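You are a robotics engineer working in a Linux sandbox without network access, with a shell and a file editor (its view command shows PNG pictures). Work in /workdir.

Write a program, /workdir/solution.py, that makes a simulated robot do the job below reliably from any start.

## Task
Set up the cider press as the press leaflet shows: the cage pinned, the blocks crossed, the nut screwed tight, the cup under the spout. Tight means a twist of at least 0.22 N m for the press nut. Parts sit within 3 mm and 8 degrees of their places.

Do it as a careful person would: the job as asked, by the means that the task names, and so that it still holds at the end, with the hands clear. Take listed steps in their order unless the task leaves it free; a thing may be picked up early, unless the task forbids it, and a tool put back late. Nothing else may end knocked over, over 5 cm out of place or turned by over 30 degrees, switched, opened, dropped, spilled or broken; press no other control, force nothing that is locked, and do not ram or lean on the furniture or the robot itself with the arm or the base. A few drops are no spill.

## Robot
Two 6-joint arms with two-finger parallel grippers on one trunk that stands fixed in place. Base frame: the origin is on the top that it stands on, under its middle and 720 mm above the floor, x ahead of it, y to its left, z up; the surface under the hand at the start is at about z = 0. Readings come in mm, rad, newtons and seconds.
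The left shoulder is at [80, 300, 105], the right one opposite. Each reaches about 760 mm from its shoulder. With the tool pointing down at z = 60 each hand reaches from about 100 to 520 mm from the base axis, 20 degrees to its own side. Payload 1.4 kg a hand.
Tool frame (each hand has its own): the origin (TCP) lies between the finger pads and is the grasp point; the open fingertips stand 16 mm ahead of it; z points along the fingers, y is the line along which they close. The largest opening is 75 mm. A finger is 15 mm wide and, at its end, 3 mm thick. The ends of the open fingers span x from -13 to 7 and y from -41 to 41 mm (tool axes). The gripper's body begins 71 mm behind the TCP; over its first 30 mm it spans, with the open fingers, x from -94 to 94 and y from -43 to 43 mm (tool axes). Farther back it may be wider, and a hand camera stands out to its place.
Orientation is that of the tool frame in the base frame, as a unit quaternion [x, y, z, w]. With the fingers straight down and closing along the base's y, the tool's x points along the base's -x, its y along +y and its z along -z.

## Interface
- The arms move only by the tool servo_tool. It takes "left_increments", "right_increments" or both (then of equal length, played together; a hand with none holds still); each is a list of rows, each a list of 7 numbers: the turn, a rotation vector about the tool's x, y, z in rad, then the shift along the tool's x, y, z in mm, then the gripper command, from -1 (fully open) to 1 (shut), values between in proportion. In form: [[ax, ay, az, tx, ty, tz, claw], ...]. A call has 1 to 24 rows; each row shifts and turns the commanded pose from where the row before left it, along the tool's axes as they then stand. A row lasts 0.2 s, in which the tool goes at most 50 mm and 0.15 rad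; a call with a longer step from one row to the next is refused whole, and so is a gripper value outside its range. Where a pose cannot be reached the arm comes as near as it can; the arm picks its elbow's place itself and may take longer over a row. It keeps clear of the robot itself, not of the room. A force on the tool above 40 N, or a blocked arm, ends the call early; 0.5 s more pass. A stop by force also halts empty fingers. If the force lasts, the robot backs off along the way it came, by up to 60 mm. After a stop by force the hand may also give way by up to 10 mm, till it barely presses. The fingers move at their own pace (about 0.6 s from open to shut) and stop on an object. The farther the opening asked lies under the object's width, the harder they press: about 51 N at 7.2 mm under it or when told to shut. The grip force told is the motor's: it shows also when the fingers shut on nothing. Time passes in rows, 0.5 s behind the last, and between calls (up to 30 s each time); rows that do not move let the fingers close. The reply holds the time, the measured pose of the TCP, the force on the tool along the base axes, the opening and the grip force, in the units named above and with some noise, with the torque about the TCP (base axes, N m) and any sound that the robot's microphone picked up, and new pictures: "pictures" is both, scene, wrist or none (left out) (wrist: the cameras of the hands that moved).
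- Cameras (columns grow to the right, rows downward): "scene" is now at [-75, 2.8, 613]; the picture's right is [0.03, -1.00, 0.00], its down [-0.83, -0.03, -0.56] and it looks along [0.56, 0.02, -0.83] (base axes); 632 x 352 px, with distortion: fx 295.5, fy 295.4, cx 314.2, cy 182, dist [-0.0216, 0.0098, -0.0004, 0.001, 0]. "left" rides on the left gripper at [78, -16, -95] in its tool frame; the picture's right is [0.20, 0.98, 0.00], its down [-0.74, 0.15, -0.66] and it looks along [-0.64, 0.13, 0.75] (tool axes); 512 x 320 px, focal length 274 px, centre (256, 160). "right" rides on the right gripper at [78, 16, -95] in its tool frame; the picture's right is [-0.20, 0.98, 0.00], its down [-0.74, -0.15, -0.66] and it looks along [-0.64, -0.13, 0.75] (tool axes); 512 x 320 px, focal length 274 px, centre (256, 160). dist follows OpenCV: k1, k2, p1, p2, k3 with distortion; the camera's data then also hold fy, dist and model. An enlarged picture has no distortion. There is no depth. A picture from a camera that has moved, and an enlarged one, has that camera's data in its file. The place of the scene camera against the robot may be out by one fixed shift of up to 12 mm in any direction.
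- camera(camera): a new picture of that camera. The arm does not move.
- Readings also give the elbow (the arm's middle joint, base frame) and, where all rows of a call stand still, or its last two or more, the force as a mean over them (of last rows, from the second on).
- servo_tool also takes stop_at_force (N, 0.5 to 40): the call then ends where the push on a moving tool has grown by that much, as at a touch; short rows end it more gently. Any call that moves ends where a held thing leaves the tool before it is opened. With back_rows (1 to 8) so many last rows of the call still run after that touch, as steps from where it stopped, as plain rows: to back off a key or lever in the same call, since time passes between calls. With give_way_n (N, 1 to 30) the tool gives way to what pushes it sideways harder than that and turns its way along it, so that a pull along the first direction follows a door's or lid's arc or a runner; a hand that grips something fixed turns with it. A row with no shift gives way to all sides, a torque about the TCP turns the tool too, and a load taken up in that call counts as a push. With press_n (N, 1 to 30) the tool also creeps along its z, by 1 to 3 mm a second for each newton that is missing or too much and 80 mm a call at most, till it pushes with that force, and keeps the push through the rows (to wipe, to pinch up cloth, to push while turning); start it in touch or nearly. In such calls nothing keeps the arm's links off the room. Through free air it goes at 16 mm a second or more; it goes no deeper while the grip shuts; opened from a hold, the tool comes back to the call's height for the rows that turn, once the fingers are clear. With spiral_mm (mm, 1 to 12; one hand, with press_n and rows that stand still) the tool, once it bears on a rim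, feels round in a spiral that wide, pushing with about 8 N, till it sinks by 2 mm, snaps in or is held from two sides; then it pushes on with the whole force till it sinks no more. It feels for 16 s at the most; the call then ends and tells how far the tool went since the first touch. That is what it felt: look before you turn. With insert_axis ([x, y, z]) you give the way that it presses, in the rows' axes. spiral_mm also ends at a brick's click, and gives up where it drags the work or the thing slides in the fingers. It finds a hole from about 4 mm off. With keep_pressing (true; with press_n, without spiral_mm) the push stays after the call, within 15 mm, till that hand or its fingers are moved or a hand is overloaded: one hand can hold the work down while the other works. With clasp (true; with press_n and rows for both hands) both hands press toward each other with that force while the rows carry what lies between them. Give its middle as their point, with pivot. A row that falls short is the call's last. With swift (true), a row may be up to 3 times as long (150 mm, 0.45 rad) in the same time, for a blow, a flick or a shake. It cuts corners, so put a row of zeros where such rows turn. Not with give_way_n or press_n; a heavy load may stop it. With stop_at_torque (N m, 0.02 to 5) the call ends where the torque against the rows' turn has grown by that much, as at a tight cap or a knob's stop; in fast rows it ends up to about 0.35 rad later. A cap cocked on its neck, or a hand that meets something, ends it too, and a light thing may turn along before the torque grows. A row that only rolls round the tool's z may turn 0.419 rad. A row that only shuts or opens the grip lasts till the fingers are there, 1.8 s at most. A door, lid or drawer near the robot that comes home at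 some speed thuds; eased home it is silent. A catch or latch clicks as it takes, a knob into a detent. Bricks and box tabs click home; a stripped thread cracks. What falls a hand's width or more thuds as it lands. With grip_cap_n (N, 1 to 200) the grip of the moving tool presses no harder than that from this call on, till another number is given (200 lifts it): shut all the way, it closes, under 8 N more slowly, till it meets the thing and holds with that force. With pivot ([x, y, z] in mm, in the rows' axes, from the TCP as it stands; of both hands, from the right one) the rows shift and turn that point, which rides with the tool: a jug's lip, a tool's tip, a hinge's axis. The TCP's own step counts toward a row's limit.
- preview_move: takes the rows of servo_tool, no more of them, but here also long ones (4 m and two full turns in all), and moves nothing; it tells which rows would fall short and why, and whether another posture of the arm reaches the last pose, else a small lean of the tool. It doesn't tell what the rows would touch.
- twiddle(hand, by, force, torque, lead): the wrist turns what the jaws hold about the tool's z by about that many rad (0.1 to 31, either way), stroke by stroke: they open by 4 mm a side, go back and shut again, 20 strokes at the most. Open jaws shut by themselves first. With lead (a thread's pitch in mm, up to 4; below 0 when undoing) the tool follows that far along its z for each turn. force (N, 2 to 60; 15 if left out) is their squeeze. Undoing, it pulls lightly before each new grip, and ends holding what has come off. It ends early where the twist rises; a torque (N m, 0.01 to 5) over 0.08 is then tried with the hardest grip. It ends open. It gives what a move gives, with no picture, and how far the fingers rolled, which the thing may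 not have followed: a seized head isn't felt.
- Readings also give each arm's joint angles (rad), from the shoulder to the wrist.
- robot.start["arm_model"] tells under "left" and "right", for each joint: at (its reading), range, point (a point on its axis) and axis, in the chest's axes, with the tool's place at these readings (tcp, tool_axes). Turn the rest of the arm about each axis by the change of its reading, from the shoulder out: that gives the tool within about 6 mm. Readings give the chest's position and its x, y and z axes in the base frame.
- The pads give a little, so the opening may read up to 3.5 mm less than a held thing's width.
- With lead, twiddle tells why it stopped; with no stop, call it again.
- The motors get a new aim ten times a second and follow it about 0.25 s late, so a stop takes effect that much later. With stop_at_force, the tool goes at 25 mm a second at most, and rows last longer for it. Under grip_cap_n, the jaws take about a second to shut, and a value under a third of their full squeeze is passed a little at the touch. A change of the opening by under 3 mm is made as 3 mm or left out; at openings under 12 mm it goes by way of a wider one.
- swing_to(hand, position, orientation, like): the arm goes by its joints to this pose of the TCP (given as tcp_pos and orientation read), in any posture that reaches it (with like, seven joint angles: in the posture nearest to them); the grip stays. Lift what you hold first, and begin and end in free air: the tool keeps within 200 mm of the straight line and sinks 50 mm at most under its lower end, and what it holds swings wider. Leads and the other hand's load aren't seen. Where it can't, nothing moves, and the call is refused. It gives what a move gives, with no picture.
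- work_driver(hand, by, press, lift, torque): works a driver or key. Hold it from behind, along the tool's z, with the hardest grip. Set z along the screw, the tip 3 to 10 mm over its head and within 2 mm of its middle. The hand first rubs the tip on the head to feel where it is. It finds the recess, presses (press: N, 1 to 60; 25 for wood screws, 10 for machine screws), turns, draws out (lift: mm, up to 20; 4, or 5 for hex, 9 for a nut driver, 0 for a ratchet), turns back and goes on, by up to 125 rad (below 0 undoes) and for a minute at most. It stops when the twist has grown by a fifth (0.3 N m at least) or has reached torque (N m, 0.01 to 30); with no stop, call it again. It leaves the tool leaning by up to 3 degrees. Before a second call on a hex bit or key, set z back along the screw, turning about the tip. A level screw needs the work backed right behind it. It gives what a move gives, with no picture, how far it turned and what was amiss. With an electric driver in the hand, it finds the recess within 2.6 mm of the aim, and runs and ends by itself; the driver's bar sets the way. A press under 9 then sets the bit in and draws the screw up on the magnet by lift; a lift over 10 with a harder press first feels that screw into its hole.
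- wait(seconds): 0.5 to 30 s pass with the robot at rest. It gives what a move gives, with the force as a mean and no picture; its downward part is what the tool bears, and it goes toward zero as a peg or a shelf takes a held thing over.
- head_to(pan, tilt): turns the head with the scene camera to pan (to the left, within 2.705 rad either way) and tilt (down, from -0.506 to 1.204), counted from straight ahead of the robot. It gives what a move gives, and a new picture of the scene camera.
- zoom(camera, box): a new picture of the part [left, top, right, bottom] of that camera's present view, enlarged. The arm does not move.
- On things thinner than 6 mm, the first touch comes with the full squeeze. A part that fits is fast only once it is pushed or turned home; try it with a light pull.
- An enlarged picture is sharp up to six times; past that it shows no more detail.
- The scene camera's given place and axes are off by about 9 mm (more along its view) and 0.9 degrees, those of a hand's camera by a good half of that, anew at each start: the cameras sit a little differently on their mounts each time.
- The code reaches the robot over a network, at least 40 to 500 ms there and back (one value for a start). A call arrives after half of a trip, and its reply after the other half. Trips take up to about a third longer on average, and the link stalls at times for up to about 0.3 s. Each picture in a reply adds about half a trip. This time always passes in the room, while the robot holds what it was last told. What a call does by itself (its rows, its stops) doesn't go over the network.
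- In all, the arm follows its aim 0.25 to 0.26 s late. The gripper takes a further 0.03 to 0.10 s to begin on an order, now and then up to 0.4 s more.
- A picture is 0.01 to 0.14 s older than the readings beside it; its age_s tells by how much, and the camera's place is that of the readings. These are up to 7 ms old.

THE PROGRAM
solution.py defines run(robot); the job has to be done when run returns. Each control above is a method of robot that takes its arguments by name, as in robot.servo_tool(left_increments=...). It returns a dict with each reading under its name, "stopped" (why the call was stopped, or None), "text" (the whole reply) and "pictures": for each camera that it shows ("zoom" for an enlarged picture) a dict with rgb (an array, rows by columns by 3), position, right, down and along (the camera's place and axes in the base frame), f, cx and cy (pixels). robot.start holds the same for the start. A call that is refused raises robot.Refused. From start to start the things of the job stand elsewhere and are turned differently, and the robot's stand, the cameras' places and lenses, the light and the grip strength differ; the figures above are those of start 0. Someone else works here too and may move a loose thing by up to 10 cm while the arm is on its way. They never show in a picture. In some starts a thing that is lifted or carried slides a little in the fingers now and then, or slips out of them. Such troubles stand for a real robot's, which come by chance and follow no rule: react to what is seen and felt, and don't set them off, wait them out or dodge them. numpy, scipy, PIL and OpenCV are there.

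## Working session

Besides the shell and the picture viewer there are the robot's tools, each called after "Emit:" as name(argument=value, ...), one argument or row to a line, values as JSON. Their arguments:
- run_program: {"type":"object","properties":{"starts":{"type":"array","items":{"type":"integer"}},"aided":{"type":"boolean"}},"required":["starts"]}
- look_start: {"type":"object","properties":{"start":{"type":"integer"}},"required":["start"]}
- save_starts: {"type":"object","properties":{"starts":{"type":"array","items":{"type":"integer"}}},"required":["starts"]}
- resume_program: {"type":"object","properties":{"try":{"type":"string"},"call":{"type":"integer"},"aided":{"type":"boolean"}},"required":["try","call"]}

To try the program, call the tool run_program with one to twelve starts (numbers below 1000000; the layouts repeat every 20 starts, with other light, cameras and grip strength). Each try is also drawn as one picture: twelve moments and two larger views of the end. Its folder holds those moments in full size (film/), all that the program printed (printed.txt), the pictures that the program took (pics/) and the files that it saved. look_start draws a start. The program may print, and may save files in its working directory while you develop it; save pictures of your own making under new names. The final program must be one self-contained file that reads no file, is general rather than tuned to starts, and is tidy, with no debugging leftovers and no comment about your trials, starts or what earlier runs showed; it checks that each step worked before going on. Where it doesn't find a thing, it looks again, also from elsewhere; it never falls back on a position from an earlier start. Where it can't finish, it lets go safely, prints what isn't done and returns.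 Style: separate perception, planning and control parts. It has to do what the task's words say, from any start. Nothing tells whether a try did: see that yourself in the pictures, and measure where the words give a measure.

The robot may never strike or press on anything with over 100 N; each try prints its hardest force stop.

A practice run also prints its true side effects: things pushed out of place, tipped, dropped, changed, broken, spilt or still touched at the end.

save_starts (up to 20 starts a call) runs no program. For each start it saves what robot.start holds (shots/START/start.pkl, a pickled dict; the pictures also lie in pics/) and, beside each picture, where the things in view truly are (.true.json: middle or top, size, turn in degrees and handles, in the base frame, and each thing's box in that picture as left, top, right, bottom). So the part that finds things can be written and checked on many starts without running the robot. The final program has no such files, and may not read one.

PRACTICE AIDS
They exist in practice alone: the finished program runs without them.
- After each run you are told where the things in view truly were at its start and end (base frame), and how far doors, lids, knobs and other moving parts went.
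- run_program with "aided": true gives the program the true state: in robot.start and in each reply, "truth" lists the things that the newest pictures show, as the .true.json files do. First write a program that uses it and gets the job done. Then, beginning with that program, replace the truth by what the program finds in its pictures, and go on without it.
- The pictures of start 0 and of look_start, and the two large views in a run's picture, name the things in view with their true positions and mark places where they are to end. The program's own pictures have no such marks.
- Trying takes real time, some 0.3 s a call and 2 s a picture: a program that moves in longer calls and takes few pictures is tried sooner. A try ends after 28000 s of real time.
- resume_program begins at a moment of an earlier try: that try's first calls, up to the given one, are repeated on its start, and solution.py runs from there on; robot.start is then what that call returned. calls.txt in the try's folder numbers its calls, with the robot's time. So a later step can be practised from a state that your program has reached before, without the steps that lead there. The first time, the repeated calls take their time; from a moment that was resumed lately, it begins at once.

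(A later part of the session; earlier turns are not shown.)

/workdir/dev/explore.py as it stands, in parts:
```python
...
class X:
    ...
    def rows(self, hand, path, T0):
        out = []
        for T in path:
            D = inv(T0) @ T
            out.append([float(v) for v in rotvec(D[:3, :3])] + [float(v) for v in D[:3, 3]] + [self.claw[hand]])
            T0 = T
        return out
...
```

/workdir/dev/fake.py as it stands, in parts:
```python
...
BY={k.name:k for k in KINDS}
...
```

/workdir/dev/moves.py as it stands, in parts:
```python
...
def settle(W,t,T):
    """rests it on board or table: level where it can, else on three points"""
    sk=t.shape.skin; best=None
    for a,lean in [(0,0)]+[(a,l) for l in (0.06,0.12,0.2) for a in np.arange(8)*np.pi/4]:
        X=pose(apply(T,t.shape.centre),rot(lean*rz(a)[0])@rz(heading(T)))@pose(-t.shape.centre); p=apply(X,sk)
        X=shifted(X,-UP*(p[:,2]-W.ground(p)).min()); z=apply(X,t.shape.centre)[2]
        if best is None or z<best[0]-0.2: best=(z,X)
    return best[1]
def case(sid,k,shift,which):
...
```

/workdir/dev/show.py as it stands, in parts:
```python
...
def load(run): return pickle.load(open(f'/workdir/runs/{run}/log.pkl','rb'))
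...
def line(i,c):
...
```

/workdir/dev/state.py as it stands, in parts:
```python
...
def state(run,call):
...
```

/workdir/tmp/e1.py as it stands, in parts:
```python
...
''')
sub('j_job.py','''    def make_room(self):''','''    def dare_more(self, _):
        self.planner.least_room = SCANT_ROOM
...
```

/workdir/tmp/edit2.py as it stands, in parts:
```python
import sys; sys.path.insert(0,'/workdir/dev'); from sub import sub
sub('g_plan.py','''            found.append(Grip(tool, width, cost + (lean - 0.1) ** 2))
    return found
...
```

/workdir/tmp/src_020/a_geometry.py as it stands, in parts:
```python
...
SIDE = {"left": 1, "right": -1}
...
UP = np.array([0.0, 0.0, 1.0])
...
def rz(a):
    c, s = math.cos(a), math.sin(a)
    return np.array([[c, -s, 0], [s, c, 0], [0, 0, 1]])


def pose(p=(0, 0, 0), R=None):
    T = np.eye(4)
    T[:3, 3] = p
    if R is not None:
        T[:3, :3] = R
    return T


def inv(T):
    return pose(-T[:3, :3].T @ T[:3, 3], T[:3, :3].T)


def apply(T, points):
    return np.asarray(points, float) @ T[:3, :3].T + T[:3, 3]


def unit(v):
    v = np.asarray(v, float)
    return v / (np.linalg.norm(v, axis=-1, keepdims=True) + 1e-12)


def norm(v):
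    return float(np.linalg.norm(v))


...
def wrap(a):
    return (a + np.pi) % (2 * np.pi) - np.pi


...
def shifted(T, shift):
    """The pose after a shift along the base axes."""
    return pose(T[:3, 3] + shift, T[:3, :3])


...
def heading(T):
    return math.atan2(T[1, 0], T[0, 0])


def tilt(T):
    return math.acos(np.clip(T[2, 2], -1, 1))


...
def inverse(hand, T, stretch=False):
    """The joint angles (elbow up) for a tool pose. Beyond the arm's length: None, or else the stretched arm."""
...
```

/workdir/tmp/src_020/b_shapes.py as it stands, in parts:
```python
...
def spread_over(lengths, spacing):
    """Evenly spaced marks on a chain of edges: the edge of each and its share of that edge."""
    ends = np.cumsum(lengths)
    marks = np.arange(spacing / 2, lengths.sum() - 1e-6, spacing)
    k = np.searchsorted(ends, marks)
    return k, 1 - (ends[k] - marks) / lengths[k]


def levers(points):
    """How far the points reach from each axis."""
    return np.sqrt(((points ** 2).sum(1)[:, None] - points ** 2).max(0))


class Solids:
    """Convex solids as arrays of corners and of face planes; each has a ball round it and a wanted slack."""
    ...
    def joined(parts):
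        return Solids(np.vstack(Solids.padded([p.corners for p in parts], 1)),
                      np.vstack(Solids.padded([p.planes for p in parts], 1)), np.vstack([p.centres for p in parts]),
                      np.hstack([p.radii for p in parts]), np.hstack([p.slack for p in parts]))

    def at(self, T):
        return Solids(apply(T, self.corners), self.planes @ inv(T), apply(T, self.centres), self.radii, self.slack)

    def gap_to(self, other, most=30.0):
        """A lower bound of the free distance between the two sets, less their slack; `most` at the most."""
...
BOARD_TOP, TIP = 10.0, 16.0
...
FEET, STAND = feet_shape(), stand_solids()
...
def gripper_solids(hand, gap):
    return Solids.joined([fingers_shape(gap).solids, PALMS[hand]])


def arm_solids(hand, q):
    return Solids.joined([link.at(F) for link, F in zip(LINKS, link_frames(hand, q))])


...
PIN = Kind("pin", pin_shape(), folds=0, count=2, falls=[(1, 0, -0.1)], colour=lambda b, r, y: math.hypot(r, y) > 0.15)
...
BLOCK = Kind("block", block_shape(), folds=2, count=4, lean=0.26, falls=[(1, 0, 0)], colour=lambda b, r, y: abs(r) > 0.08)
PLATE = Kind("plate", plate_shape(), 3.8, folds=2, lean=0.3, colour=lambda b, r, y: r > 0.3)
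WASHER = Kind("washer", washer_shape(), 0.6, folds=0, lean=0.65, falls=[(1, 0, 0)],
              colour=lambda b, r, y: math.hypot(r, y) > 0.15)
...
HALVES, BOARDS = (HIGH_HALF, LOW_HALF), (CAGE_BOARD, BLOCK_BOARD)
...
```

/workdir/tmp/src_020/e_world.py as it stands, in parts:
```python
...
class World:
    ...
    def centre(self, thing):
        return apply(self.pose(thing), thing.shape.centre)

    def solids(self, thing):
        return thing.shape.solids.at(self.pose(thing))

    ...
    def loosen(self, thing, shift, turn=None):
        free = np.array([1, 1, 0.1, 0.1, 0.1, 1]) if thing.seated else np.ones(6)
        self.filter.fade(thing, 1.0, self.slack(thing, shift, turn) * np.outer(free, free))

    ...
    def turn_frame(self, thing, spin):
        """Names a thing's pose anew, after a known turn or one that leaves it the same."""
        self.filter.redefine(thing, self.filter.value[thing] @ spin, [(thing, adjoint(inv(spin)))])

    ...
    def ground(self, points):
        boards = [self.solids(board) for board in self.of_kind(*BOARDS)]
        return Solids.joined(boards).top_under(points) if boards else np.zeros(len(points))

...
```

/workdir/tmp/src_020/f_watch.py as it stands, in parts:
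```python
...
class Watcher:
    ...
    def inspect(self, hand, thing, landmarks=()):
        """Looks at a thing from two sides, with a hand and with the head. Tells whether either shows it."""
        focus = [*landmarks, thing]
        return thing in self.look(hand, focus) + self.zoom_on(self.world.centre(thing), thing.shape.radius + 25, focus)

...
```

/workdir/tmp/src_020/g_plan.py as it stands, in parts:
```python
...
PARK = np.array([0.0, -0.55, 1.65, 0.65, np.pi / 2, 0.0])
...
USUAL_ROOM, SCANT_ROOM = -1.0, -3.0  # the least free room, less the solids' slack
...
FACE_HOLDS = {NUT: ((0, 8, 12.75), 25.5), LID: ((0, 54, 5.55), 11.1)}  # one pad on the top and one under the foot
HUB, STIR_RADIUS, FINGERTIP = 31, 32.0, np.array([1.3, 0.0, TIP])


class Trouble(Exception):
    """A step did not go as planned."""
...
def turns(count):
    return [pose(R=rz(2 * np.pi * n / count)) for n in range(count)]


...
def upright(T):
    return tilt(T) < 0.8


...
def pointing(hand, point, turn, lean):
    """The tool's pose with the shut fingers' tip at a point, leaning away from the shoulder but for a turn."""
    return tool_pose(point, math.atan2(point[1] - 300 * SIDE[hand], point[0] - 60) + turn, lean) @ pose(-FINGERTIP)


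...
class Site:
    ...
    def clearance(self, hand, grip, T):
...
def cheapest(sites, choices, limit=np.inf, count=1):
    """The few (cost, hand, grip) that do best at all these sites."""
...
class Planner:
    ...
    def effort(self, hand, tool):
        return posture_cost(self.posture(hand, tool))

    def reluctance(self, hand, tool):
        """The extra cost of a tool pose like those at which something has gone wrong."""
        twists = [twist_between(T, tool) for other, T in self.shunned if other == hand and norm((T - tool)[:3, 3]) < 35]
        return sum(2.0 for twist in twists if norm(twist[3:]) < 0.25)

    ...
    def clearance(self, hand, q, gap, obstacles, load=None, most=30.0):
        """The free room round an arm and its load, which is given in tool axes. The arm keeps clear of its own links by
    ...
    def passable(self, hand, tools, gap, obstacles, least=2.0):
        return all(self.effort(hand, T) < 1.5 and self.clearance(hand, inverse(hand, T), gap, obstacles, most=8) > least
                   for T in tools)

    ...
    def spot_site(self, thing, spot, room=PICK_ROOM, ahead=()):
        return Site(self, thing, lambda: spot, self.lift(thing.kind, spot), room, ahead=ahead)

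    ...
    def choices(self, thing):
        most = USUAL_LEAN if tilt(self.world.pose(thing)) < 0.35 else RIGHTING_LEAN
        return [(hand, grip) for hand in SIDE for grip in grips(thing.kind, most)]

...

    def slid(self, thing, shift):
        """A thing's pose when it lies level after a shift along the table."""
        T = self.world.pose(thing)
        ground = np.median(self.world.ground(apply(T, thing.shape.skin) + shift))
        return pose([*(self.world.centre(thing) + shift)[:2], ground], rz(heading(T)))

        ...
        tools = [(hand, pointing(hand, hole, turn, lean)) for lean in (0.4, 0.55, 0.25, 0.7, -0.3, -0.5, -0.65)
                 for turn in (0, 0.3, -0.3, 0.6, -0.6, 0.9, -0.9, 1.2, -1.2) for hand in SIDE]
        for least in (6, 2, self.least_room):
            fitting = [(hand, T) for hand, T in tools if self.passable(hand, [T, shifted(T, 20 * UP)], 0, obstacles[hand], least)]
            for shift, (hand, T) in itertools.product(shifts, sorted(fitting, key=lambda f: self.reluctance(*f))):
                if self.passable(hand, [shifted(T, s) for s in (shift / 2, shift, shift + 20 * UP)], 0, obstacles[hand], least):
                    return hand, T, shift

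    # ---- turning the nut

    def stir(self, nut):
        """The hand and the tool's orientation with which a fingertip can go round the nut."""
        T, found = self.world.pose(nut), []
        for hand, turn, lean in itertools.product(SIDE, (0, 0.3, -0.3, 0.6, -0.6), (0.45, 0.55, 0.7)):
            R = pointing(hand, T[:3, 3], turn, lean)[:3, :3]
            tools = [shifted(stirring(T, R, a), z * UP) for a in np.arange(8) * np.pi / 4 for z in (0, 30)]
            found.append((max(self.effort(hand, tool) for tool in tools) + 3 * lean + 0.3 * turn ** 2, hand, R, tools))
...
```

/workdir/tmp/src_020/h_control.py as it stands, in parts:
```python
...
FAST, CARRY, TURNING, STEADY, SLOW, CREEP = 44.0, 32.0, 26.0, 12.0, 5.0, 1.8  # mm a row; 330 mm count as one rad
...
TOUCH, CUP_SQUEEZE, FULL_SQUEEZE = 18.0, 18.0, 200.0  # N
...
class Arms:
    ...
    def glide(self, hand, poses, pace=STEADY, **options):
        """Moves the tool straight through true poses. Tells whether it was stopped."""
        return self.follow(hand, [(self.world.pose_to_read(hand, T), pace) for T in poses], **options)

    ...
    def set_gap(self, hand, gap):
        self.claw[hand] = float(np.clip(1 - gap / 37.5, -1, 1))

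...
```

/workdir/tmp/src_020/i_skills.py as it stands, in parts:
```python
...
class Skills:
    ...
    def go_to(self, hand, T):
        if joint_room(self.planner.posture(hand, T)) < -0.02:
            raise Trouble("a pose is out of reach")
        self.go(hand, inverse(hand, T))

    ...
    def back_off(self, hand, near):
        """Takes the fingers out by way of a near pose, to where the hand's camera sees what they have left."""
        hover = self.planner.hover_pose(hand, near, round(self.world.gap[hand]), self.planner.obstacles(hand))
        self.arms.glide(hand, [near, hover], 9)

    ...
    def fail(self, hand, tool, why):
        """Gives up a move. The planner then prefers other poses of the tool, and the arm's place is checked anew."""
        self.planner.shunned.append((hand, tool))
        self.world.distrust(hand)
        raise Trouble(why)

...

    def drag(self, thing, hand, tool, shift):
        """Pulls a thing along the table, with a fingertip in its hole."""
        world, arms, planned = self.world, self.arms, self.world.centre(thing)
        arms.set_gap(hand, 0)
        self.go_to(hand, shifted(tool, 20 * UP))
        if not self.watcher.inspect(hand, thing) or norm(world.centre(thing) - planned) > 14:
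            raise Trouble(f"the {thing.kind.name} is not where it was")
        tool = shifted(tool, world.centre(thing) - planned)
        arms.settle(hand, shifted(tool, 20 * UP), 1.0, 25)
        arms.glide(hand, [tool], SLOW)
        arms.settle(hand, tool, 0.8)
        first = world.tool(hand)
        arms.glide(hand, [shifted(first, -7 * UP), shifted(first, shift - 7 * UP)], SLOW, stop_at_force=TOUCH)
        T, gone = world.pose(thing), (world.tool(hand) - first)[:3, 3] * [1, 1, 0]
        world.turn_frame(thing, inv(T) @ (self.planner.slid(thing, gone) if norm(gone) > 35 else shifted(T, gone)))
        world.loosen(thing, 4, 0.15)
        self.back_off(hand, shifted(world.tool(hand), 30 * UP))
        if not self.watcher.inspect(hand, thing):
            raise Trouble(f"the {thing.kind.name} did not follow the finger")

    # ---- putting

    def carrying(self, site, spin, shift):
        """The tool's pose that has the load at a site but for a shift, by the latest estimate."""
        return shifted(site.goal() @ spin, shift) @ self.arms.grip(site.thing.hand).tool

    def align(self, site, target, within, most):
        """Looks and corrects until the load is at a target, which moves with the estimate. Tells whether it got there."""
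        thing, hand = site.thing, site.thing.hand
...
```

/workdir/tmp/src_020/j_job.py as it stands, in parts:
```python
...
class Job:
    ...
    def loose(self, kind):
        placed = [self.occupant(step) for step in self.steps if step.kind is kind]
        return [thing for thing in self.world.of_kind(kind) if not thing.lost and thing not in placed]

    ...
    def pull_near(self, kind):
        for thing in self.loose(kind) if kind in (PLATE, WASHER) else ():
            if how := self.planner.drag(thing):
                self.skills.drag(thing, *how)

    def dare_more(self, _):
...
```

```bash
cd /workdir; sed -n 95,190p src/d_search.py; cat dev/state.py; cat dev/perc.py
```

```text
@functools.lru_cache(None)
def orientations(kind, tilted):
    """The ways that a thing of this kind may stand: level, or tilted by a board's edge."""
    fineness = kind.cell * (3.2 if tilted else 2.2) / kind.shape.levers[2]
    count = math.ceil(2 * np.pi / kind.folds / fineness) if kind.folds else 1
    yaws = [rz(2 * np.pi * n / count / max(kind.folds, 1)) for n in range(count)]
    if not tilted:
        return [R for R in yaws if kind is not LEAFLET or R[0, 0] > 0.5]
    rings = round(kind.lean / max(0.14, 5 / kind.shape.radius))
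    return [rot(kind.lean * ring / (rings + 0.3) * rz(a)[0]) @ R for ring in range(1, rings + 1)
            for a in np.arange(6 * ring) * np.pi / (3 * ring) for R in yaws]


@functools.lru_cache(None)
def fallen_orientations(kind):
    """The ways that a thing of this kind may lie after a fall."""
    count = math.ceil(2 * np.pi * kind.shape.radius / (2.6 * kind.cell))
    leans = [np.eye(3)] + [rot(0.22 * rz(a)[0]) for a in np.arange(4) * np.pi / 2]
    return [rz(2 * np.pi * n / count) @ lean @ facing_down(down) for down in kind.falls for lean in leans for n in range(count)]


def variances(shift, turn):
    return np.diag(np.concatenate([np.broadcast_to(shift, 3), np.broadcast_to(turn, 3)]) ** 2.0)


def about(centre, cov):
    """The covariance of a pose's twist, from that of a twist about a point of it."""
    A = adjoint(pose(centre))
    return A @ cov @ A.T


def sighting_cov(shape, T, eye, across, along, turn):
    """A covariance that is wide along the line of sight."""
    ray = unit(apply(inv(T), eye[:3, 3]) - shape.centre)
    cov = variances(across, turn)
    cov[:3, :3] += along ** 2 * np.outer(ray, ray)
    return about(shape.centre, cov)


class Finder:
    """Searches one picture for things that lie within a box, on floors at these heights."""

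    def __init__(self, picture, eye, box, blockers, floors=(0,)):
        self.picture, self.eye, self.box, self.floors = picture, eye, box, floors
        self.blockers, self.views = list(blockers), {}

    def view(self, kind, floor):
        key = (kind.cell, kind.contrast, floor)
        if key not in self.views:
            self.views[key] = TopView(self.picture, self.eye, self.box, *key)
            self.views[key].erase(Solids.joined([solids for solids, _ in self.blockers]))
        return self.views[key]

    def explain(self, solids):
        self.blockers.append((solids, -0.3))
        for view in self.views.values():
            view.erase(solids)

    def fit(self, kind, T):
        """The fit near a pose, with its evidence: the match, lowered where little shows or the colour is wrong."""
        turn = 0.02 + 3.5 / kind.shape.radius if kind in PARTS else [0.01, 0.01, 0.03]
        cov = sighting_cov(kind.shape, T, self.eye, 3 if kind in PARTS else 5, 12, turn)
        fit = Fit(kind.shape, T, self.picture, self.eye, cov, self.blockers, shifts=False)
        fit.evidence = fit.score * min(1.0, 0.5 + 0.75 * fit.seen * min(1.0, fit.samples.framed + 0.3))
        if fit.match and kind.colour and not kind.colour(*fit.samples.tint(self.picture)):
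            fit.evidence *= 0.7
        if kind.lean:
            fit.evidence -= min(0.07 * (tilt(fit.pose) / kind.lean) ** 2, 0.08)
        return fit

    def mark(self, kind, T):
        return mark_shows(kind, T, self.picture, self.eye, self.blockers)

    def best(self, kind, known, tilted, fallen):
        """The best fit of a kind, apart from those at the known places."""
        fit = self.best_of(kind, known, orientations(kind, False))
        if tilted and kind.lean and fit.evidence < 0.68:
            fit = max(fit, self.best_of(kind, known, orientations(kind, True)), key=lambda f: f.evidence)
        fits = [fit]
        if fallen and kind.falls:
            fits.append(self.best_of(kind, known, fallen_orientations(kind)))
        elif kind in BOARDS:
            fits += [self.fit(kind, fit.pose @ pose(R=rz(n * np.pi / 2))) for n in (1, 2, 3)]
        elif kind is PRESS:
            turned = [fit.pose @ pose(R=rz(a)) for a in np.radians(np.arange(0, 360, 2))]
            fits = [self.fit(kind, max(turned, key=lambda T: self.mark(kind, T)))]
        return max(fits, key=lambda f: f.evidence)

    def best_of(self, kind, known, turns):
        count = 14 if kind in BOARDS or len(turns) > 300 else 7
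        fits = [self.fit(kind, T) for floor in self.floors for T in self.view(kind, floor).search(kind.shape, turns, count)]
        for fit, place in itertools.product(fits, known):
            centre = apply(fit.pose, kind.shape.centre)
            if norm(np.cross(unit(centre - self.eye[:3, 3]), place - centre)) < 14:
                fit.evidence = 0.0
        return max(fits, key=lambda f: f.evidence)
"""state(run, call): the job's estimate at a logged moment, on the kinematic stand-in"""
import sys; sys.path.insert(0,'/workdir/dev')
exec(open('/workdir/dev/fake.py').read().split("if __name__")[0])
def state(run,call):
    LOG,EV=pickle.load(open(f'/workdir/runs/{run}/log.pkl','rb')); sid=int(run.split('start')[1])%20
    R,J=setup(sid); W=J.world; W.things=[]
    ops=[e for e in EV if e['tag']=='op' and e['call']<=call]; e=ops[-1]
    for n,T,h,lost,fitted,tn,fallen in e['after']:
        t=W.add(BY[n],T); t.lost,t.fitted,t.turns=lost,fitted,tn
    for h in SIDE:
        if 'joints' in e: W.filter.value[h,'joints']=e['joints'][h]; W.filter.value[h,'foot']=e['feet'][h] if 'feet' in e else np.eye(4); continue
        A,b=[],[]
        for o in ops[-120:]:
            r=next(c[2] for c in LOG[o['call']::-1] if h+'_tcp_pos' in c[2]); q=inverse(h,read_pose(r,h)); q2=inverse(h,o['tools'][h])
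            if q is not None and q2 is not None: A.append(error_basis(q)); b.append(q2-q)
        A=np.vstack(A); b=np.hstack(b); W.filter.value[h,'joints']=np.linalg.solve(A.T@A+0.3*np.eye(15),A.T@b)
    for h in SIDE: R.T[h]=forward(h,PARK); W.arm_at(h,R.T[h],PARK)
    W.filter.cov*=1e-4
    return R,J,LOG,EV
"""perc.py RUN from to [show calls..]: replays a try's perception with the present source and compares it with the truth.
   LOGGED=1: draws the logged estimate instead (fast)"""
from show import *
from replay import Replay
import cv2
def overlay(W,P,sc=2,things=None,eye=None,most=130):
    im=cv2.resize(P.rgb[:,:,::-1],None,fx=sc,fy=sc,interpolation=cv2.INTER_CUBIC); im=np.clip((im/255.)**0.6*280,0,255).astype('u1')
    if not most: return im
    th=things or [(t.shape,W.pose(t)) for t in W.things if not t.lost]; eye=W.eye(P) if eye is None else eye
    rb=Watcher.robot_blockers(type('o',(),{'world':W}),P) if W else []
    if W and P.camera!='scene': th.append((fingers_shape(W.gap[P.camera]),W.tool(P.camera)))
    for k,(sh,T) in enumerate(th):
        own=isinstance(sh,Group)
        s=Samples(sh,T,P,eye,[(o.solids.at(X),-0.3) for o,X in th if X is not T]+([] if own else rb),most=most)
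        for p in s.pixels: cv2.circle(im,tuple(np.round((p+0.5)*sc*4-2).astype(int)),4,(255,255,0) if own else (0,255,0),-1,cv2.LINE_AA,2)
    return im
def montage(ims,cols,out='/workdir/tmp/m.png'):
    H=max(i.shape[0] for i in ims);Wd=max(i.shape[1] for i in ims)
    ims=[cv2.copyMakeBorder(i,0,H-i.shape[0],0,Wd-i.shape[1],0) for i in ims]
    while len(ims)%cols: ims.append(np.zeros_like(ims[0]))
    if os.path.exists(out): os.remove(out)
    cv2.imwrite(out,np.vstack([np.hstack(ims[i:i+cols]) for i in range(0,len(ims),cols)]))
def replay(run,upto=10**9,each=None,before=None):
    R=Replay(run); OPS={}
    for e in R.EV:
        if 'op' in e: OPS.setdefault(e['call'],[]).append(e)
    W=World(R.start); V=Watcher(R,W); S=type('S',(),{})(); S.W,S.V,S.R,S.P=W,V,R,None
    def match(rec):
        n,T,h=rec[:3]; c=apply(T,BY[n].shape.centre); ts=[t for t in W.things if t.kind.name==n and t.hand==h]
        t=min(ts,key=lambda t:norm(W.centre(t)-c),default=None)
        return t if t and norm(W.centre(t)-c)<45 else None
    def unpack(x,M):
        if isinstance(x,dict) and 'thing' in x: return None if x['thing'] is None else M[x['thing']]
        if isinstance(x,dict) and 'picture' in x: return S.P
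        if isinstance(x,list): return [y for y in (unpack(y,M) for y in x) if y is not None]
        return tuple(unpack(y,M) for y in x) if isinstance(x,tuple) else x
    zooms=[]; V.table_picture=lambda: merged_picture(zooms[-7:]); last=[]
    for i,(n,kw,r) in enumerate(R.LOG):
        if i>upto: break
        if 'refused' in r: continue
        if i and 'clock' in r: W.take(r)
        S.i,S.reply=i,r
        if n in('camera','zoom','head_to'):
            c,d=list(R.reply(i)['pictures'].items())[0]
            if n=='head_to': V.scene=d
            elif n=='zoom': zooms=zooms[-7:]+[d]; S.P=Picture(d,'scene')
            else: S.P=Picture(d,c); W.take_picture(S.P)
        for o in OPS.get(i,[]):
            M=[match(rec) for rec in o['before']]
            if len(o['before'])<len(last):
                for rec in last:
                    if not any(b[0]==rec[0] and norm((b[1]-rec[1])[:3,3])<1 for b in o['before']) and match(rec) and match(rec) not in M: W.things.remove(match(rec))
            last=o['after']; V.fallen={BY[k] for k in o['fallen']}
            for t,rec in zip(M,o['before']):
                if t: t.fitted,t.turns=rec[4:6]
            if i==0: h=list(SIDE)[OPS[0].index(o) if OPS[0][0] is o else 1]; S.P=Picture(R.start['pictures'][h],h)
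            args=unpack(o['args'],M); S.focus=args[1] if o['op']=='observe' and len(args)>1 else []
            if args and args[0] is None: print(i,'no thing for',o['op']); continue
            if o['op'] in('turn_frame','attach'):
                t=args[0]; T=o['before'][M.index(t)][1]
                W.turn_frame(t,min(turns(t.kind.folds or 360),key=lambda s:-np.trace(inv(W.pose(t)@s)@T)))
            if before: before(S,o)
            S.shown=getattr(V if hasattr(V,o['op']) else W,o['op'])(*args,**o['kw'])
            if each: each(S,o)
        if each and i not in OPS and n in('camera','zoom'): S.focus=[]; each(S,{'op':'picture'})
    return S
def errors(S,ts):
    out=[]
    for t in ts:
        if t.kind.name not in CENTRE: continue
        T=S.W.pose(t); c=apply(T,CENTRE[t.kind.name]); tr=true_of(S.reply.get('truth',[]),t.kind.name,c)
        if tr: out.append('%s%s%s%s %s t%.0f/%d'%(t.kind.name[:4],'*'*bool(t.hand),'' if t in S.shown else '?','L'*bool(t.lost),v(c-tr['centre'],1),np.degrees(tilt(T)),tr['tilt']))
    return ' | '.join(out)
if __name__=='__main__':
    run=sys.argv[1]; a,b=map(int,sys.argv[2:4]); show=list(map(int,sys.argv[4:])); ims=[]
    def each(S,o):
        if a<=S.i and o['op']=='observe': print(S.i,S.P.camera[0],errors(S,S.focus or S.shown),'doubt %.1f %.1f'%tuple(S.W.doubt(h) for h in SIDE))
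        if S.i in show and o['op'] in('observe','picture','survey','search'):
            ims.append(overlay(S.W,S.P,float(os.environ.get('SC',1.25)),most=int(os.environ.get('MOST',130)))); cv2.putText(ims[-1],str(S.i),(3,16),0,0.6,(0,255,255),2)
    replay(run,b,each)
    if ims: montage(ims,int(os.environ.get('COLS',2)))
```

```bash
cd /workdir; cat > tmp/edit1.py <<'EOF'
import sys; sys.path.insert(0,'/workdir/dev'); from sub import sub
src=open('/workdir/src/g_plan.py').read()
a=src.index('    def slid(self, thing, shift):'); b=src.index('    # ---- turning the nut')
new='''    # ---- sliding what no grip reaches

    def slid(self, thing, point, shift):
        """A thing's pose when it has come to rest after a fingertip has taken this point of it along the table."""
        T, shape, turn = self.world.pose(thing), thing.shape, 0.0
        lever = (point - self.world.centre(thing)) * [1, 1, 0]
        for _ in range(8):
            turn += np.cross(rz(turn) @ lever, shift / 8)[2] / (lever @ lever + (0.55 * shape.levers[2]) ** 2)
        T = pose(point + shift - rz(turn) @ lever, rz(turn) @ (rz(heading(T)) if upright(T) else T[:3, :3])) @ pose(-shape.centre)
        skin = apply(T, shape.skin)
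        return shifted(T, (np.median(self.world.ground(skin)) - skin[:, 2].min()) * UP)

    def contacts(self, thing):
        """Where a fingertip can take a thing along, in its hole or else at its side, as (point, direction)."""
        T, shape = self.world.pose(thing), thing.shape
        if thing.kind in HOLED and upright(T):
            return [(apply(T, 2 * shape.centre) - 3 * UP, turn[:3, 0]) for turn in turns(12)]
        corners = apply(T, shape.hull)
        corners = corners[ConvexHull(corners[:, :2]).vertices] * [1, 1, 0]
        sides = np.roll(corners, -1, 0) - corners
        k, share = spread_over(np.linalg.norm(sides, axis=1), 16)
        height = self.world.ground(apply(T, shape.skin)).max() + 4 + TIP_DIP
        return [(corner + height * UP, rz(turn) @ np.cross(UP, unit(side)))
                for corner, side in zip(corners[k] + share[:, None] * sides[k], sides[k]) for turn in (0, 0.45, -0.45)]

    def slides(self, thing):
        """The free ways to slide a thing, as (point, shift, its pose after that), the handiest first."""
        world, T, shape = self.world, self.world.pose(thing), thing.shape
        floor, found = np.quantile(world.ground(apply(T, shape.skin)), 0.7), []
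        others = Solids.joined([STAND] + [world.solids(t) for t in world.things if t is not thing and t.kind not in BOARDS])
        least = min(5, world.solids(thing).gap_to(others) - 1)
        for (point, direction), length in itertools.product(self.contacts(thing), (45, 75, 110)):
            path = [self.slid(thing, point, share * length * direction) for share in (0.3, 0.6, 1)]
            grounds, end = [world.ground(apply(P, shape.skin)) for P in path[1:]], apply(path[-1], shape.centre)[:2]
            turn = abs(wrap(heading(path[-1] @ inv(self.slid(thing, point, 0 * direction)))))
            if turn < 0.7 and np.max(grounds) < floor + 4 and np.ptp(grounds[1]) < 2 and (abs(end - [300, 0]) < [300, 530]).all():
                if all(shape.solids.at(shifted(P, 2 * UP)).gap_to(others) > least for P in path):
                    found.append((norm(end - [400, 20]) + 0.7 * length + 60 * turn, point, length * direction, path[-1]))
        return [f[1:] for f in sorted(found, key=lambda f: f[0])]

    def pointers(self, thing, point, direction):
        """The hands and their poses with the shut fingers' tip ready to take a point of a thing along."""
        own = self.world.solids(thing)
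        for lean, turn, hand in itertools.product((0.4, 0.55, 0.25, 0.7, 0, -0.3, -0.5, -0.65), POINTING_TURNS, SIDE):
            T = pointing(hand, point, turn, lean)
            starts = (shifted(T, -lead * direction) for lead in range(6, 40, 4))
            if self.effort(hand, T) < 3 and not (thing.kind in HOLED and upright(self.world.pose(thing))):
                T = next((S for S in starts if gripper_solids(hand, 0).at(shifted(S, -TIP_DIP * UP)).gap_to(own, 6) > 4), None)
            if T is not None and self.effort(hand, T) < 1.5:
                yield hand, T

    def drag(self, thing):
        """How a fingertip brings a thing that no grip reaches within reach: the hand, its pose, its shift and the thing's
        pose after that. None if there is no way."""
        obstacles, slides = {hand: self.obstacles(hand, [thing]) for hand in SIDE}, self.slides(thing)

        @functools.lru_cache(None)
        def pointers(n):
            return sorted(self.pointers(thing, slides[n][0], unit(slides[n][1])), key=lambda found: self.reluctance(*found))

        @functools.lru_cache(None)
        def helps(n):
            return bool(cheapest([self.spot_site(thing, slides[n][2])], self.choices(thing), 2.5))

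        for least, (n, (_, shift, after)) in itertools.product((6, 2, self.least_room), enumerate(slides)):
            for hand, T in pointers(n) if helps(n) else ():
                way = [shifted(T, s) for s in (0 * UP, 20 * UP, shift / 2, shift, shift + 20 * UP)]
                if self.passable(hand, way, 0, obstacles[hand], least):
                    return hand, T, shift, after

'''
open('/workdir/src/g_plan.py','w').write(src[:a]+new+src[b:])
sub('g_plan.py','''HUB, STIR_RADIUS, FINGERTIP = 31, 32.0, np.array([1.3, 0.0, TIP])
''','''HUB, STIR_RADIUS, FINGERTIP = 31, 32.0, np.array([1.3, 0.0, TIP])
HOLED, TIP_DIP = (PLATE, WASHER), 7.0  # a fingertip that slides a thing goes so much lower than where it sets in
POINTING_TURNS = (0, 0.3, -0.3, 0.6, -0.6, 0.9, -0.9, 1.2, -1.2)
''')
src=open('/workdir/src/i_skills.py').read()
a=src.index('    def drag(self, thing, hand, tool, shift):'); b=src.index('    # ---- putting')
new='''    def drag(self, thing, hand, tool, shift, after):
        """Slides a thing along the table with a fingertip, toward the pose that it is to have after that."""
        world, arms, planned = self.world, self.arms, self.world.centre(thing)
        arms.set_gap(hand, 0)
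        self.go_to(hand, shifted(tool, 20 * UP))
        if not self.watcher.inspect(hand, thing) or norm(world.centre(thing) - planned) > 14:
            self.fail(hand, tool, f"the {thing.kind.name} is not where it was")
        tool = shifted(tool, world.centre(thing) - planned)
        arms.settle(hand, shifted(tool, 20 * UP), 1.0, 25)
        arms.glide(hand, [tool], SLOW)
        arms.settle(hand, tool, 0.8)
        first = world.tool(hand)
        arms.glide(hand, [shifted(first, s - TIP_DIP * UP) for s in (0 * UP, shift)], SLOW, stop_at_force=TOUCH)
        T, gone = world.pose(thing), (world.tool(hand) - first)[:3, 3] * [1, 1, 0]
        world.turn_frame(thing, inv(T) @ (shifted(after, gone - shift) if norm(gone) > 0.6 * norm(shift) else shifted(T, gone)))
        world.loosen(thing, 5, 0.2)
        arms.glide(hand, [shifted(world.tool(hand), -3 * unit(shift))], SLOW)
        self.back_off(hand, shifted(world.tool(hand), 30 * UP))
        if not self.watcher.inspect(hand, thing):
            self.fail(hand, tool, f"the {thing.kind.name} did not follow the finger")

'''
open('/workdir/src/i_skills.py','w').write(src[:a]+new+src[b:])
sub('j_job.py','''        for thing in self.loose(kind) if kind in (PLATE, WASHER) else ():
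            if how := self.planner.drag(thing):
                self.skills.drag(thing, *how)
''','''        for thing in self.loose(kind) if kind is not PIN else ():
            if how := self.planner.drag(thing):
                return self.skills.drag(thing, *how)
''')
EOF
python3 tmp/edit1.py; python3 build.py dev/rec.py
cat > dev/pushes.py <<'EOF'
"""pushes.py RUN CALL KIND: the push for a loose thing"""
import sys; exec(open('/workdir/dev/state.py').read())
import time
R,J,LOG,EV=state(sys.argv[1],int(sys.argv[2])); W,P=J.world,J.planner; kind=BY[sys.argv[3]]
for t in J.loose(kind):
    T=W.pose(t); print(W.centre(t),'yaw %.0f tilt %.0f'%(np.degrees(heading(T)),np.degrees(tilt(T))))
    t0=time.time(); sl=P.slides(t); print('slides',len(sl),'%.1fs'%(time.time()-t0))
    for least in (USUAL_ROOM,SCANT_ROOM):
        P.least_room=least; t0=time.time(); d=P.drag(t)
        print(least,'%.1fs'%(time.time()-t0), d and (d[0],apply(d[1],FINGERTIP).round(),d[1][:3,2].round(2),d[2].round(),apply(d[3],t.shape.centre).round(),round(np.degrees(heading(d[3])))))
        if d: break
EOF
export OMP_NUM_THREADS=1 OPENBLAS_NUM_THREADS=1; cd dev; (python3 pushes.py 020_start85 521 block &  python3 pushes.py 020_start92 404 block; wait)
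```

```text
3074 lines
[ 406.08 -585.16    9.49] yaw 7 tilt 2
slides 0 0.2s
-1.0 0.2s None
-3.0 0.2s None
[ 162.32 -274.02   10.79] yaw 18 tilt 1
slides 5 0.2s
-1.0 3.4s None
-3.0 3.3s None
```

```bash
cd /workdir/dev; export OMP_NUM_THREADS=1 OPENBLAS_NUM_THREADS=1; cat > plan_view.py <<'EOF'
"""plan_view(W): top view of the estimate"""
import cv2
def plan_view(W,extra=(),sc=0.7):
    im=np.full((int(800*sc),int(1400*sc),3),255,'u1')
    px=lambda p:np.stack([(700-p[:,1])*sc,(720-p[:,0])*sc],1).astype('i4')
    def draw(S,col):
        for c in S.corners: cv2.polylines(im,[cv2.convexHull(px(c))],True,col,1,cv2.LINE_AA)
    draw(STAND,(120,120,120)); cv2.line(im,*map(tuple,px(np.array([[0,-650.],[700,-650]]))),(0,0,0))
    for t in W.things: draw(W.solids(t),(200,160,100) if t.kind in BOARDS else (0,0,0))
    for S,col in extra: draw(S,col)
    return im
EOF
cat > /tmp/v.py <<'EOF'
import sys; exec(open('/workdir/dev/state.py').read()); exec(open('/workdir/dev/plan_view.py').read())
ims=[]
for run,call in (('020_start85',521),('020_start92',404)):
    R,J,LOG,EV=state(run,call); ims.append(plan_view(J.world,[(arm_solids(h,PARK),(0,160,0)) for h in SIDE]))
cv2.imwrite('/workdir/tmp/m.png',np.vstack(ims))
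EOF
python3 /tmp/v.py
```

```text
(no output)
```

View /workdir/tmp/m.png

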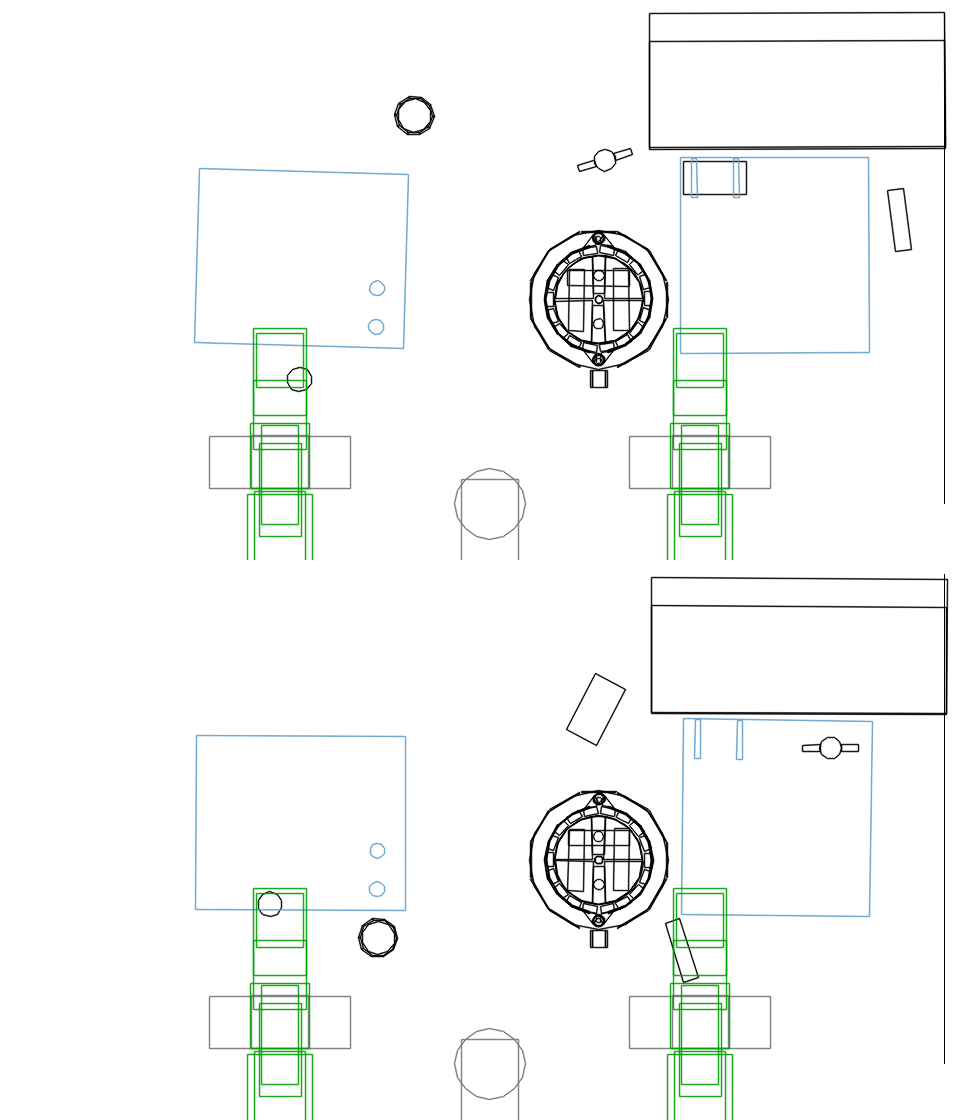

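```bash
cd /workdir/dev; export OMP_NUM_THREADS=1 OPENBLAS_NUM_THREADS=1; grep -n "STAND\b" -A12 ../src/b_shapes.py | sed -n 1,60p; grep -n "JOINT_LOW\|JOINT_HIGH\|FOREARM_BEND" ../src/a_geometry.py | head; cat > /tmp/v.py <<'EOF'
import sys; exec(open('/workdir/dev/state.py').read())
R,J,LOG,EV=state('020_start92',404); W,P=J.world,J.planner; t=J.loose(BLOCK)[0]
print(len(J.loose(BLOCK)))
ob={h:P.obstacles(h,[t]) for h in SIDE}
for p,d in P.contacts(t)[::3]:
    best={}
    for hand in SIDE:
      for lean in np.arange(-1.1,1.11,0.1):
        for turn in np.arange(-3.1,3.2,0.3):
            T=pointing(hand,p-8*d,turn,lean); e=P.effort(hand,T)
            if e<3:
                c=P.clearance(hand,inverse(hand,T),0,ob[hand],most=14)
                best[hand]=max(best.get(hand,(-99,)),(round(c,1),round(e,1),round(lean,1),round(turn,1)))
    print(p.round(),d.round(1),{h:tuple(map(float,b)) for h,b in best.items()})
EOF
python3 /tmp/v.py
```

```text
392:FEET, STAND = feet_shape(), stand_solids()
393-
394-
395-def fingers_shape(gap):
396-    return Group([(FINGERS[side], pose([0, side * gap / 2, 0])) for side in (1, -1)])
397-
398-
399-@functools.lru_cache(64)
400-def gripper_solids(hand, gap):
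401-    return Solids.joined([fingers_shape(gap).solids, PALMS[hand]])
402-
403-
404-def arm_solids(hand, q):
20:JOINT_LOW = np.array([-2.583, -1.535, 0.035, -1.535, 0.035, -2.059])
21:JOINT_HIGH = np.array([3.019, 2.059, 3.054, 1.535, 3.106, 2.059])
22:UPPER_ARM, FOREARM, FOREARM_BEND, WRIST = 264.0, 252.24, 0.2402, 74.0
162:    elbow = bend + FOREARM_BEND
178:    return 20 + UPPER_ARM * math.sin(q[1]) + FOREARM * math.sin(q[1] + q[2] - FOREARM_BEND) + WRIST * math.sin(sum(q[1:4]))
185:    return min((q - JOINT_LOW).min(), (JOINT_HIGH - q).min(), 0.84 - 0.87 * math.cos(q[2] - FOREARM_BEND))
1
[ 131. -296.   11.] [-0.3  1.   0. ] {'left': (-28.6, 0.0, 1.0, -0.4), 'right': (0.3, 0.0, -0.5, -0.4)}
[ 147. -291.   11.] [-0.3  1.   0. ] {'left': (-20.1, 0.0, 0.8, -0.4), 'right': (11.4, 0.0, -0.4, -1.0)}
[ 162. -286.   11.] [-0.3  1.   0. ] {'left': (-6.5, 0.6, 0.6, -0.1), 'right': (13.3, 0.0, 0.0, -1.0)}
[ 177. -281.   11.] [-0.3  1.   0. ] {'left': (-5.5, 0.6, 0.6, 0.2), 'right': (13.5, 0.0, 0.0, -0.7)}
[ 192. -276.   11.] [-0.3  1.   0. ] {'left': (5.7, 0.5, 0.6, 0.2), 'right': (13.0, 0.1, 0.1, 2.0)}
[ 208. -271.   11.] [-1.  -0.1  0. ] {'left': (1.4, 1.1, 0.6, 0.5), 'right': (3.8, 0.0, 0.2, -1.0)}
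[ 203. -256.   11.] [-1.  -0.3  0. ] {'left': (-3.4, 2.8, 0.5, 0.5), 'right': (8.6, 0.1, -0.4, -2.2)}
[ 192. -253.   11.] [ 0.3 -1.   0. ] {'left': (3.1, 0.4, 0.5, 0.5), 'right': (11.4, 0.0, -0.4, -1.6)}
[ 176. -258.   11.] [ 0.3 -1.   0. ] {'left': (4.3, 0.2, 0.5, 0.2), 'right': (13.5, 0.1, 0.0, -1.6)}
[ 161. -263.   11.] [ 0.3 -1.   0. ] {'left': (-9.2, 0.2, 0.5, -0.1), 'right': (13.5, 0.0, 0.0, -1.0)}
[ 146. -268.   11.] [ 0.3 -1.   0. ] {'left': (-10.2, 0.0, 0.9, -0.1), 'right': (11.4, 0.0, -0.4, -1.0)}
[ 131. -272.   11.] [ 0.3 -1.   0. ] {'left': (-20.2, 0.1, 1.0, -0.1), 'right': (2.0, 0.0, -0.5, -1.0)}
[ 117. -278.   11.] [1.  0.3 0. ] {'left': (-27.9, 0.0, 1.0, -0.4), 'right': (-3.8, 0.0, -0.6, -0.7)}
[ 122. -294.   11.] [1.  0.3 0. ] {'left': (-29.3, 0.1, 1.0, -0.7), 'right': (-3.4, 0.0, -0.5, -0.7)}
```

```bash
cd /workdir/dev; export OMP_NUM_THREADS=1 OPENBLAS_NUM_THREADS=1; cat > /tmp/v.py <<'EOF'
import sys; exec(open('/workdir/dev/state.py').read())
R,J,LOG,EV=state('020_start92',404); W,P=J.world,J.planner; t=J.loose(BLOCK)[0]
for p,s,a in P.slides(t):
    f=cheapest([P.spot_site(t,a)],P.choices(t))
    print(p.round(),s.round(),apply(a,t.shape.centre).round(),round(np.degrees(heading(a))),f and round(f[0][0],1),len(list(P.pointers(t,p,unit(s)))))
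print('grip cost map (yaw 18, 60, 100, 150)')
for x in (150,165):
  for y in range(-420,-200,30):
    print(x,y,[ (lambda f: round(float(f[0][0]),1) if f else None)(cheapest([P.spot_site(t,pose([x,y,0],rz(np.radians(a))))],P.choices(t))) for a in (18,60,100,150)])
R,J,LOG,EV=state('020_start85',521); W,P=J.world,J.planner; t=J.loose(BLOCK)[0]
for x in (405,360,300,200):
  for y in (-585,-570,-558):
    print(x,y,[ (lambda f: round(float(f[0][0]),1) if f else None)(cheapest([P.spot_site(t,pose([x,y,0],rz(np.radians(a))))],P.choices(t))) for a in (-30,-10,7,30)])
EOF
python3 /tmp/v.py
```

```text
[ 122. -294.   11.] [33. 31.  0.] [ 199. -256.   11.] 0 [] 41
[ 162. -286.   11.] [-14.  43.   0.] [ 152. -232.   11.] 0 [] 59
[ 147. -291.   11.] [ 6. 45.  0.] [ 176. -243.   11.] -21 2.5 54
[ 161. -263.   11.] [ -6. -45.   0.] [ 158. -318.   11.] 30 [] 69
[ 161. -263.   11.] [-11. -74.   0.] [ 156. -347.   11.] 43 [] 69
grip cost map (yaw 18, 60, 100, 150)
150 -420 [0.5, 0.5, 0.4, 0.5]
150 -390 [0.6, 0.5, 0.4, 0.6]
150 -360 [1.0, 0.9, 0.5, 0.7]
150 -330 [None, None, 0.6, 0.8]
150 -300 [None, None, 1.1, 0.9]
150 -270 [None, None, 3.3, 0.7]
150 -240 [None, None, None, 0.6]
150 -210 [None, None, 1.5, 0.5]
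165 -420 [0.5, 0.5, 0.4, 0.5]
165 -390 [0.6, 0.5, 0.4, 0.6]
165 -360 [0.9, 0.5, 0.5, 0.6]
165 -330 [None, 0.7, 0.5, 0.7]
165 -300 [None, None, 0.7, 0.7]
165 -270 [None, None, 1.1, 0.5]
165 -240 [None, None, 0.5, 0.7]
165 -210 [None, None, 1.6, 1.0]
405 -585 [0.8, None, None, 0.7]
405 -570 [0.6, 1.8, 1.8, 0.5]
405 -558 [0.7, 0.9, 0.6, 0.6]
360 -585 [0.8, None, None, 0.5]
360 -570 [0.6, 2.1, 1.6, 0.5]
360 -558 [0.7, 1.1, 0.6, 0.6]
300 -585 [0.8, None, None, 0.5]
300 -570 [0.7, 3.4, 2.9, 0.5]
300 -558 [0.8, 1.4, 0.6, 0.6]
200 -585 [0.9, None, None, 0.6]
200 -570 [0.7, 1.0, None, 0.5]
200 -558 [0.6, 0.8, 1.1, 0.5]
```

```bash
cd /workdir; export OMP_NUM_THREADS=1 OPENBLAS_NUM_THREADS=1; cat > tmp/edit2.py <<'EOF'
import sys; sys.path.insert(0,'/workdir/dev'); from sub import sub
sub('g_plan.py','''        for (point, direction), length in itertools.product(self.contacts(thing), (45, 75, 110)):
''','''        bounds = np.maximum(abs(world.centre(thing)[:2] - [300, 0]) + 10, [300, 530])
        for (point, direction), length in itertools.product(self.contacts(thing), (20, 35, 55, 80, 110)):
''')
sub('g_plan.py','''            if turn < 0.7 and np.max(grounds) < floor + 4 and np.ptp(grounds[1]) < 2 and (abs(end - [300, 0]) < [300, 530]).all():
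''','''            if turn < 0.9 and np.max(grounds) < floor + 4 and np.ptp(grounds[1]) < 2 and (abs(end - [300, 0]) < bounds).all():
''')
sub('g_plan.py','''norm(end - [400, 20]) + 0.7 * length + 60 * turn''','''norm(end - [400, 20]) + 0.7 * length''')
sub('g_plan.py','''        def helps(n):
            return bool(cheapest([self.spot_site(thing, slides[n][2])], self.choices(thing), 2.5))

        for least, (n, (_, shift, after)) in itertools.product((6, 2, self.least_room), enumerate(slides)):
            for hand, T in pointers(n) if helps(n) else ():
''','''        def grip_cost(n):
            return min(cheapest([self.spot_site(thing, slides[n][2])], self.choices(thing), 4), default=[np.inf])[0]

        demands = (6, 1.2), (2, 2.5), (self.least_room, 4)
        for (least, limit), (n, (_, shift, after)) in itertools.product(demands, enumerate(slides)):
            for hand, T in pointers(n) if grip_cost(n) < limit else ():
''')
EOF
python3 tmp/edit2.py; python3 build.py dev/rec.py;cd dev; (python3 pushes.py 020_start85 521 block &  python3 pushes.py 020_start92 404 block; wait)
cat > moves2.py <<'EOF'
import sys; exec(open('/workdir/dev/moves.py').read().rsplit("if __name__",1)[0])
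import time
bad=[b for k in map(int,sys.argv[1:]) for b in pickle.load(open(f'/workdir/tmp/moves{k}.pkl','rb'))]; rows=[]
for sid,k,shift,which,how in bad:
    R,J,t,step=case(sid,k,shift,which); P,W=J.planner,J.world; t0=time.time()
    d=P.drag(t)
    if not d and how=='none': P.least_room=SCANT_ROOM; d=P.drag(t)
    rows.append((t.kind.name,bool(d),'%d(%d,%d,%d)y%d%s %.0fs'%(sid,*W.centre(t),np.degrees(heading(W.pose(t)))%180,' scant'*(how=='scant'),time.time()-t0),time.time()-t0))
for n in sorted({r[0] for r in rows}): print(n,'pushed',sum(r[1] for r in rows if r[0]==n),'longest %.0fs'%max(r[3] for r in rows if r[0]==n),'not:',' | '.join(r[2] for r in rows if r[0]==n and not r[1]))
EOF
(python3 moves2.py 1 > /tmp/a1 & python3 moves2.py 2 > /tmp/a2; wait); cat /tmp/a1 /tmp/a2
```

```text
3076 lines
[ 406.08 -585.16    9.49] yaw 7 tilt 2
slides 59 0.3s
-1.0 9.0s ('right', array([ 350., -591.,   11.]), array([ 0.13, -0.63, -0.76]), array([ 33., -11.,   0.]), array([ 432., -581.,   11.]), 30)
[ 162.32 -274.02   10.79] yaw 18 tilt 1
slides 53 0.4s
-1.0 15.8s ('right', array([ 150., -300.,   11.]), array([-0.34,  0.34, -0.88]), array([-11.,  33.,   0.]), array([ 159., -254.,   11.]), -21)
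block pushed 5 longest 19s not: 16(481,-324,25)y83 1s | 0(123,-301,11)y91 6s | 5(257,-268,19)y173 6s | 14(303,-318,21)y90 15s
nut pushed 2 longest 3s not: 1(620,-152,12)y91 3s
plate pushed 8 longest 6s not: 8(468,-374,17)y90 0s | 4(467,-374,17)y89 0s | 3(542,-187,6)y0 6s
washer pushed 2 longest 21s not: 
block pushed 7 longest 37s not: 5(259,-268,19)y173 6s | 5(242,-261,18)y173 1s | 16(117,-298,11)y86 37s
nut pushed 2 longest 3s not: 19(479,-458,21)y81 3s
plate pushed 3 longest 2s not: 1(472,-324,21)y94 0s | 8(464,-372,17)y90 0s
washer pushed 3 longest 8s not: 
```

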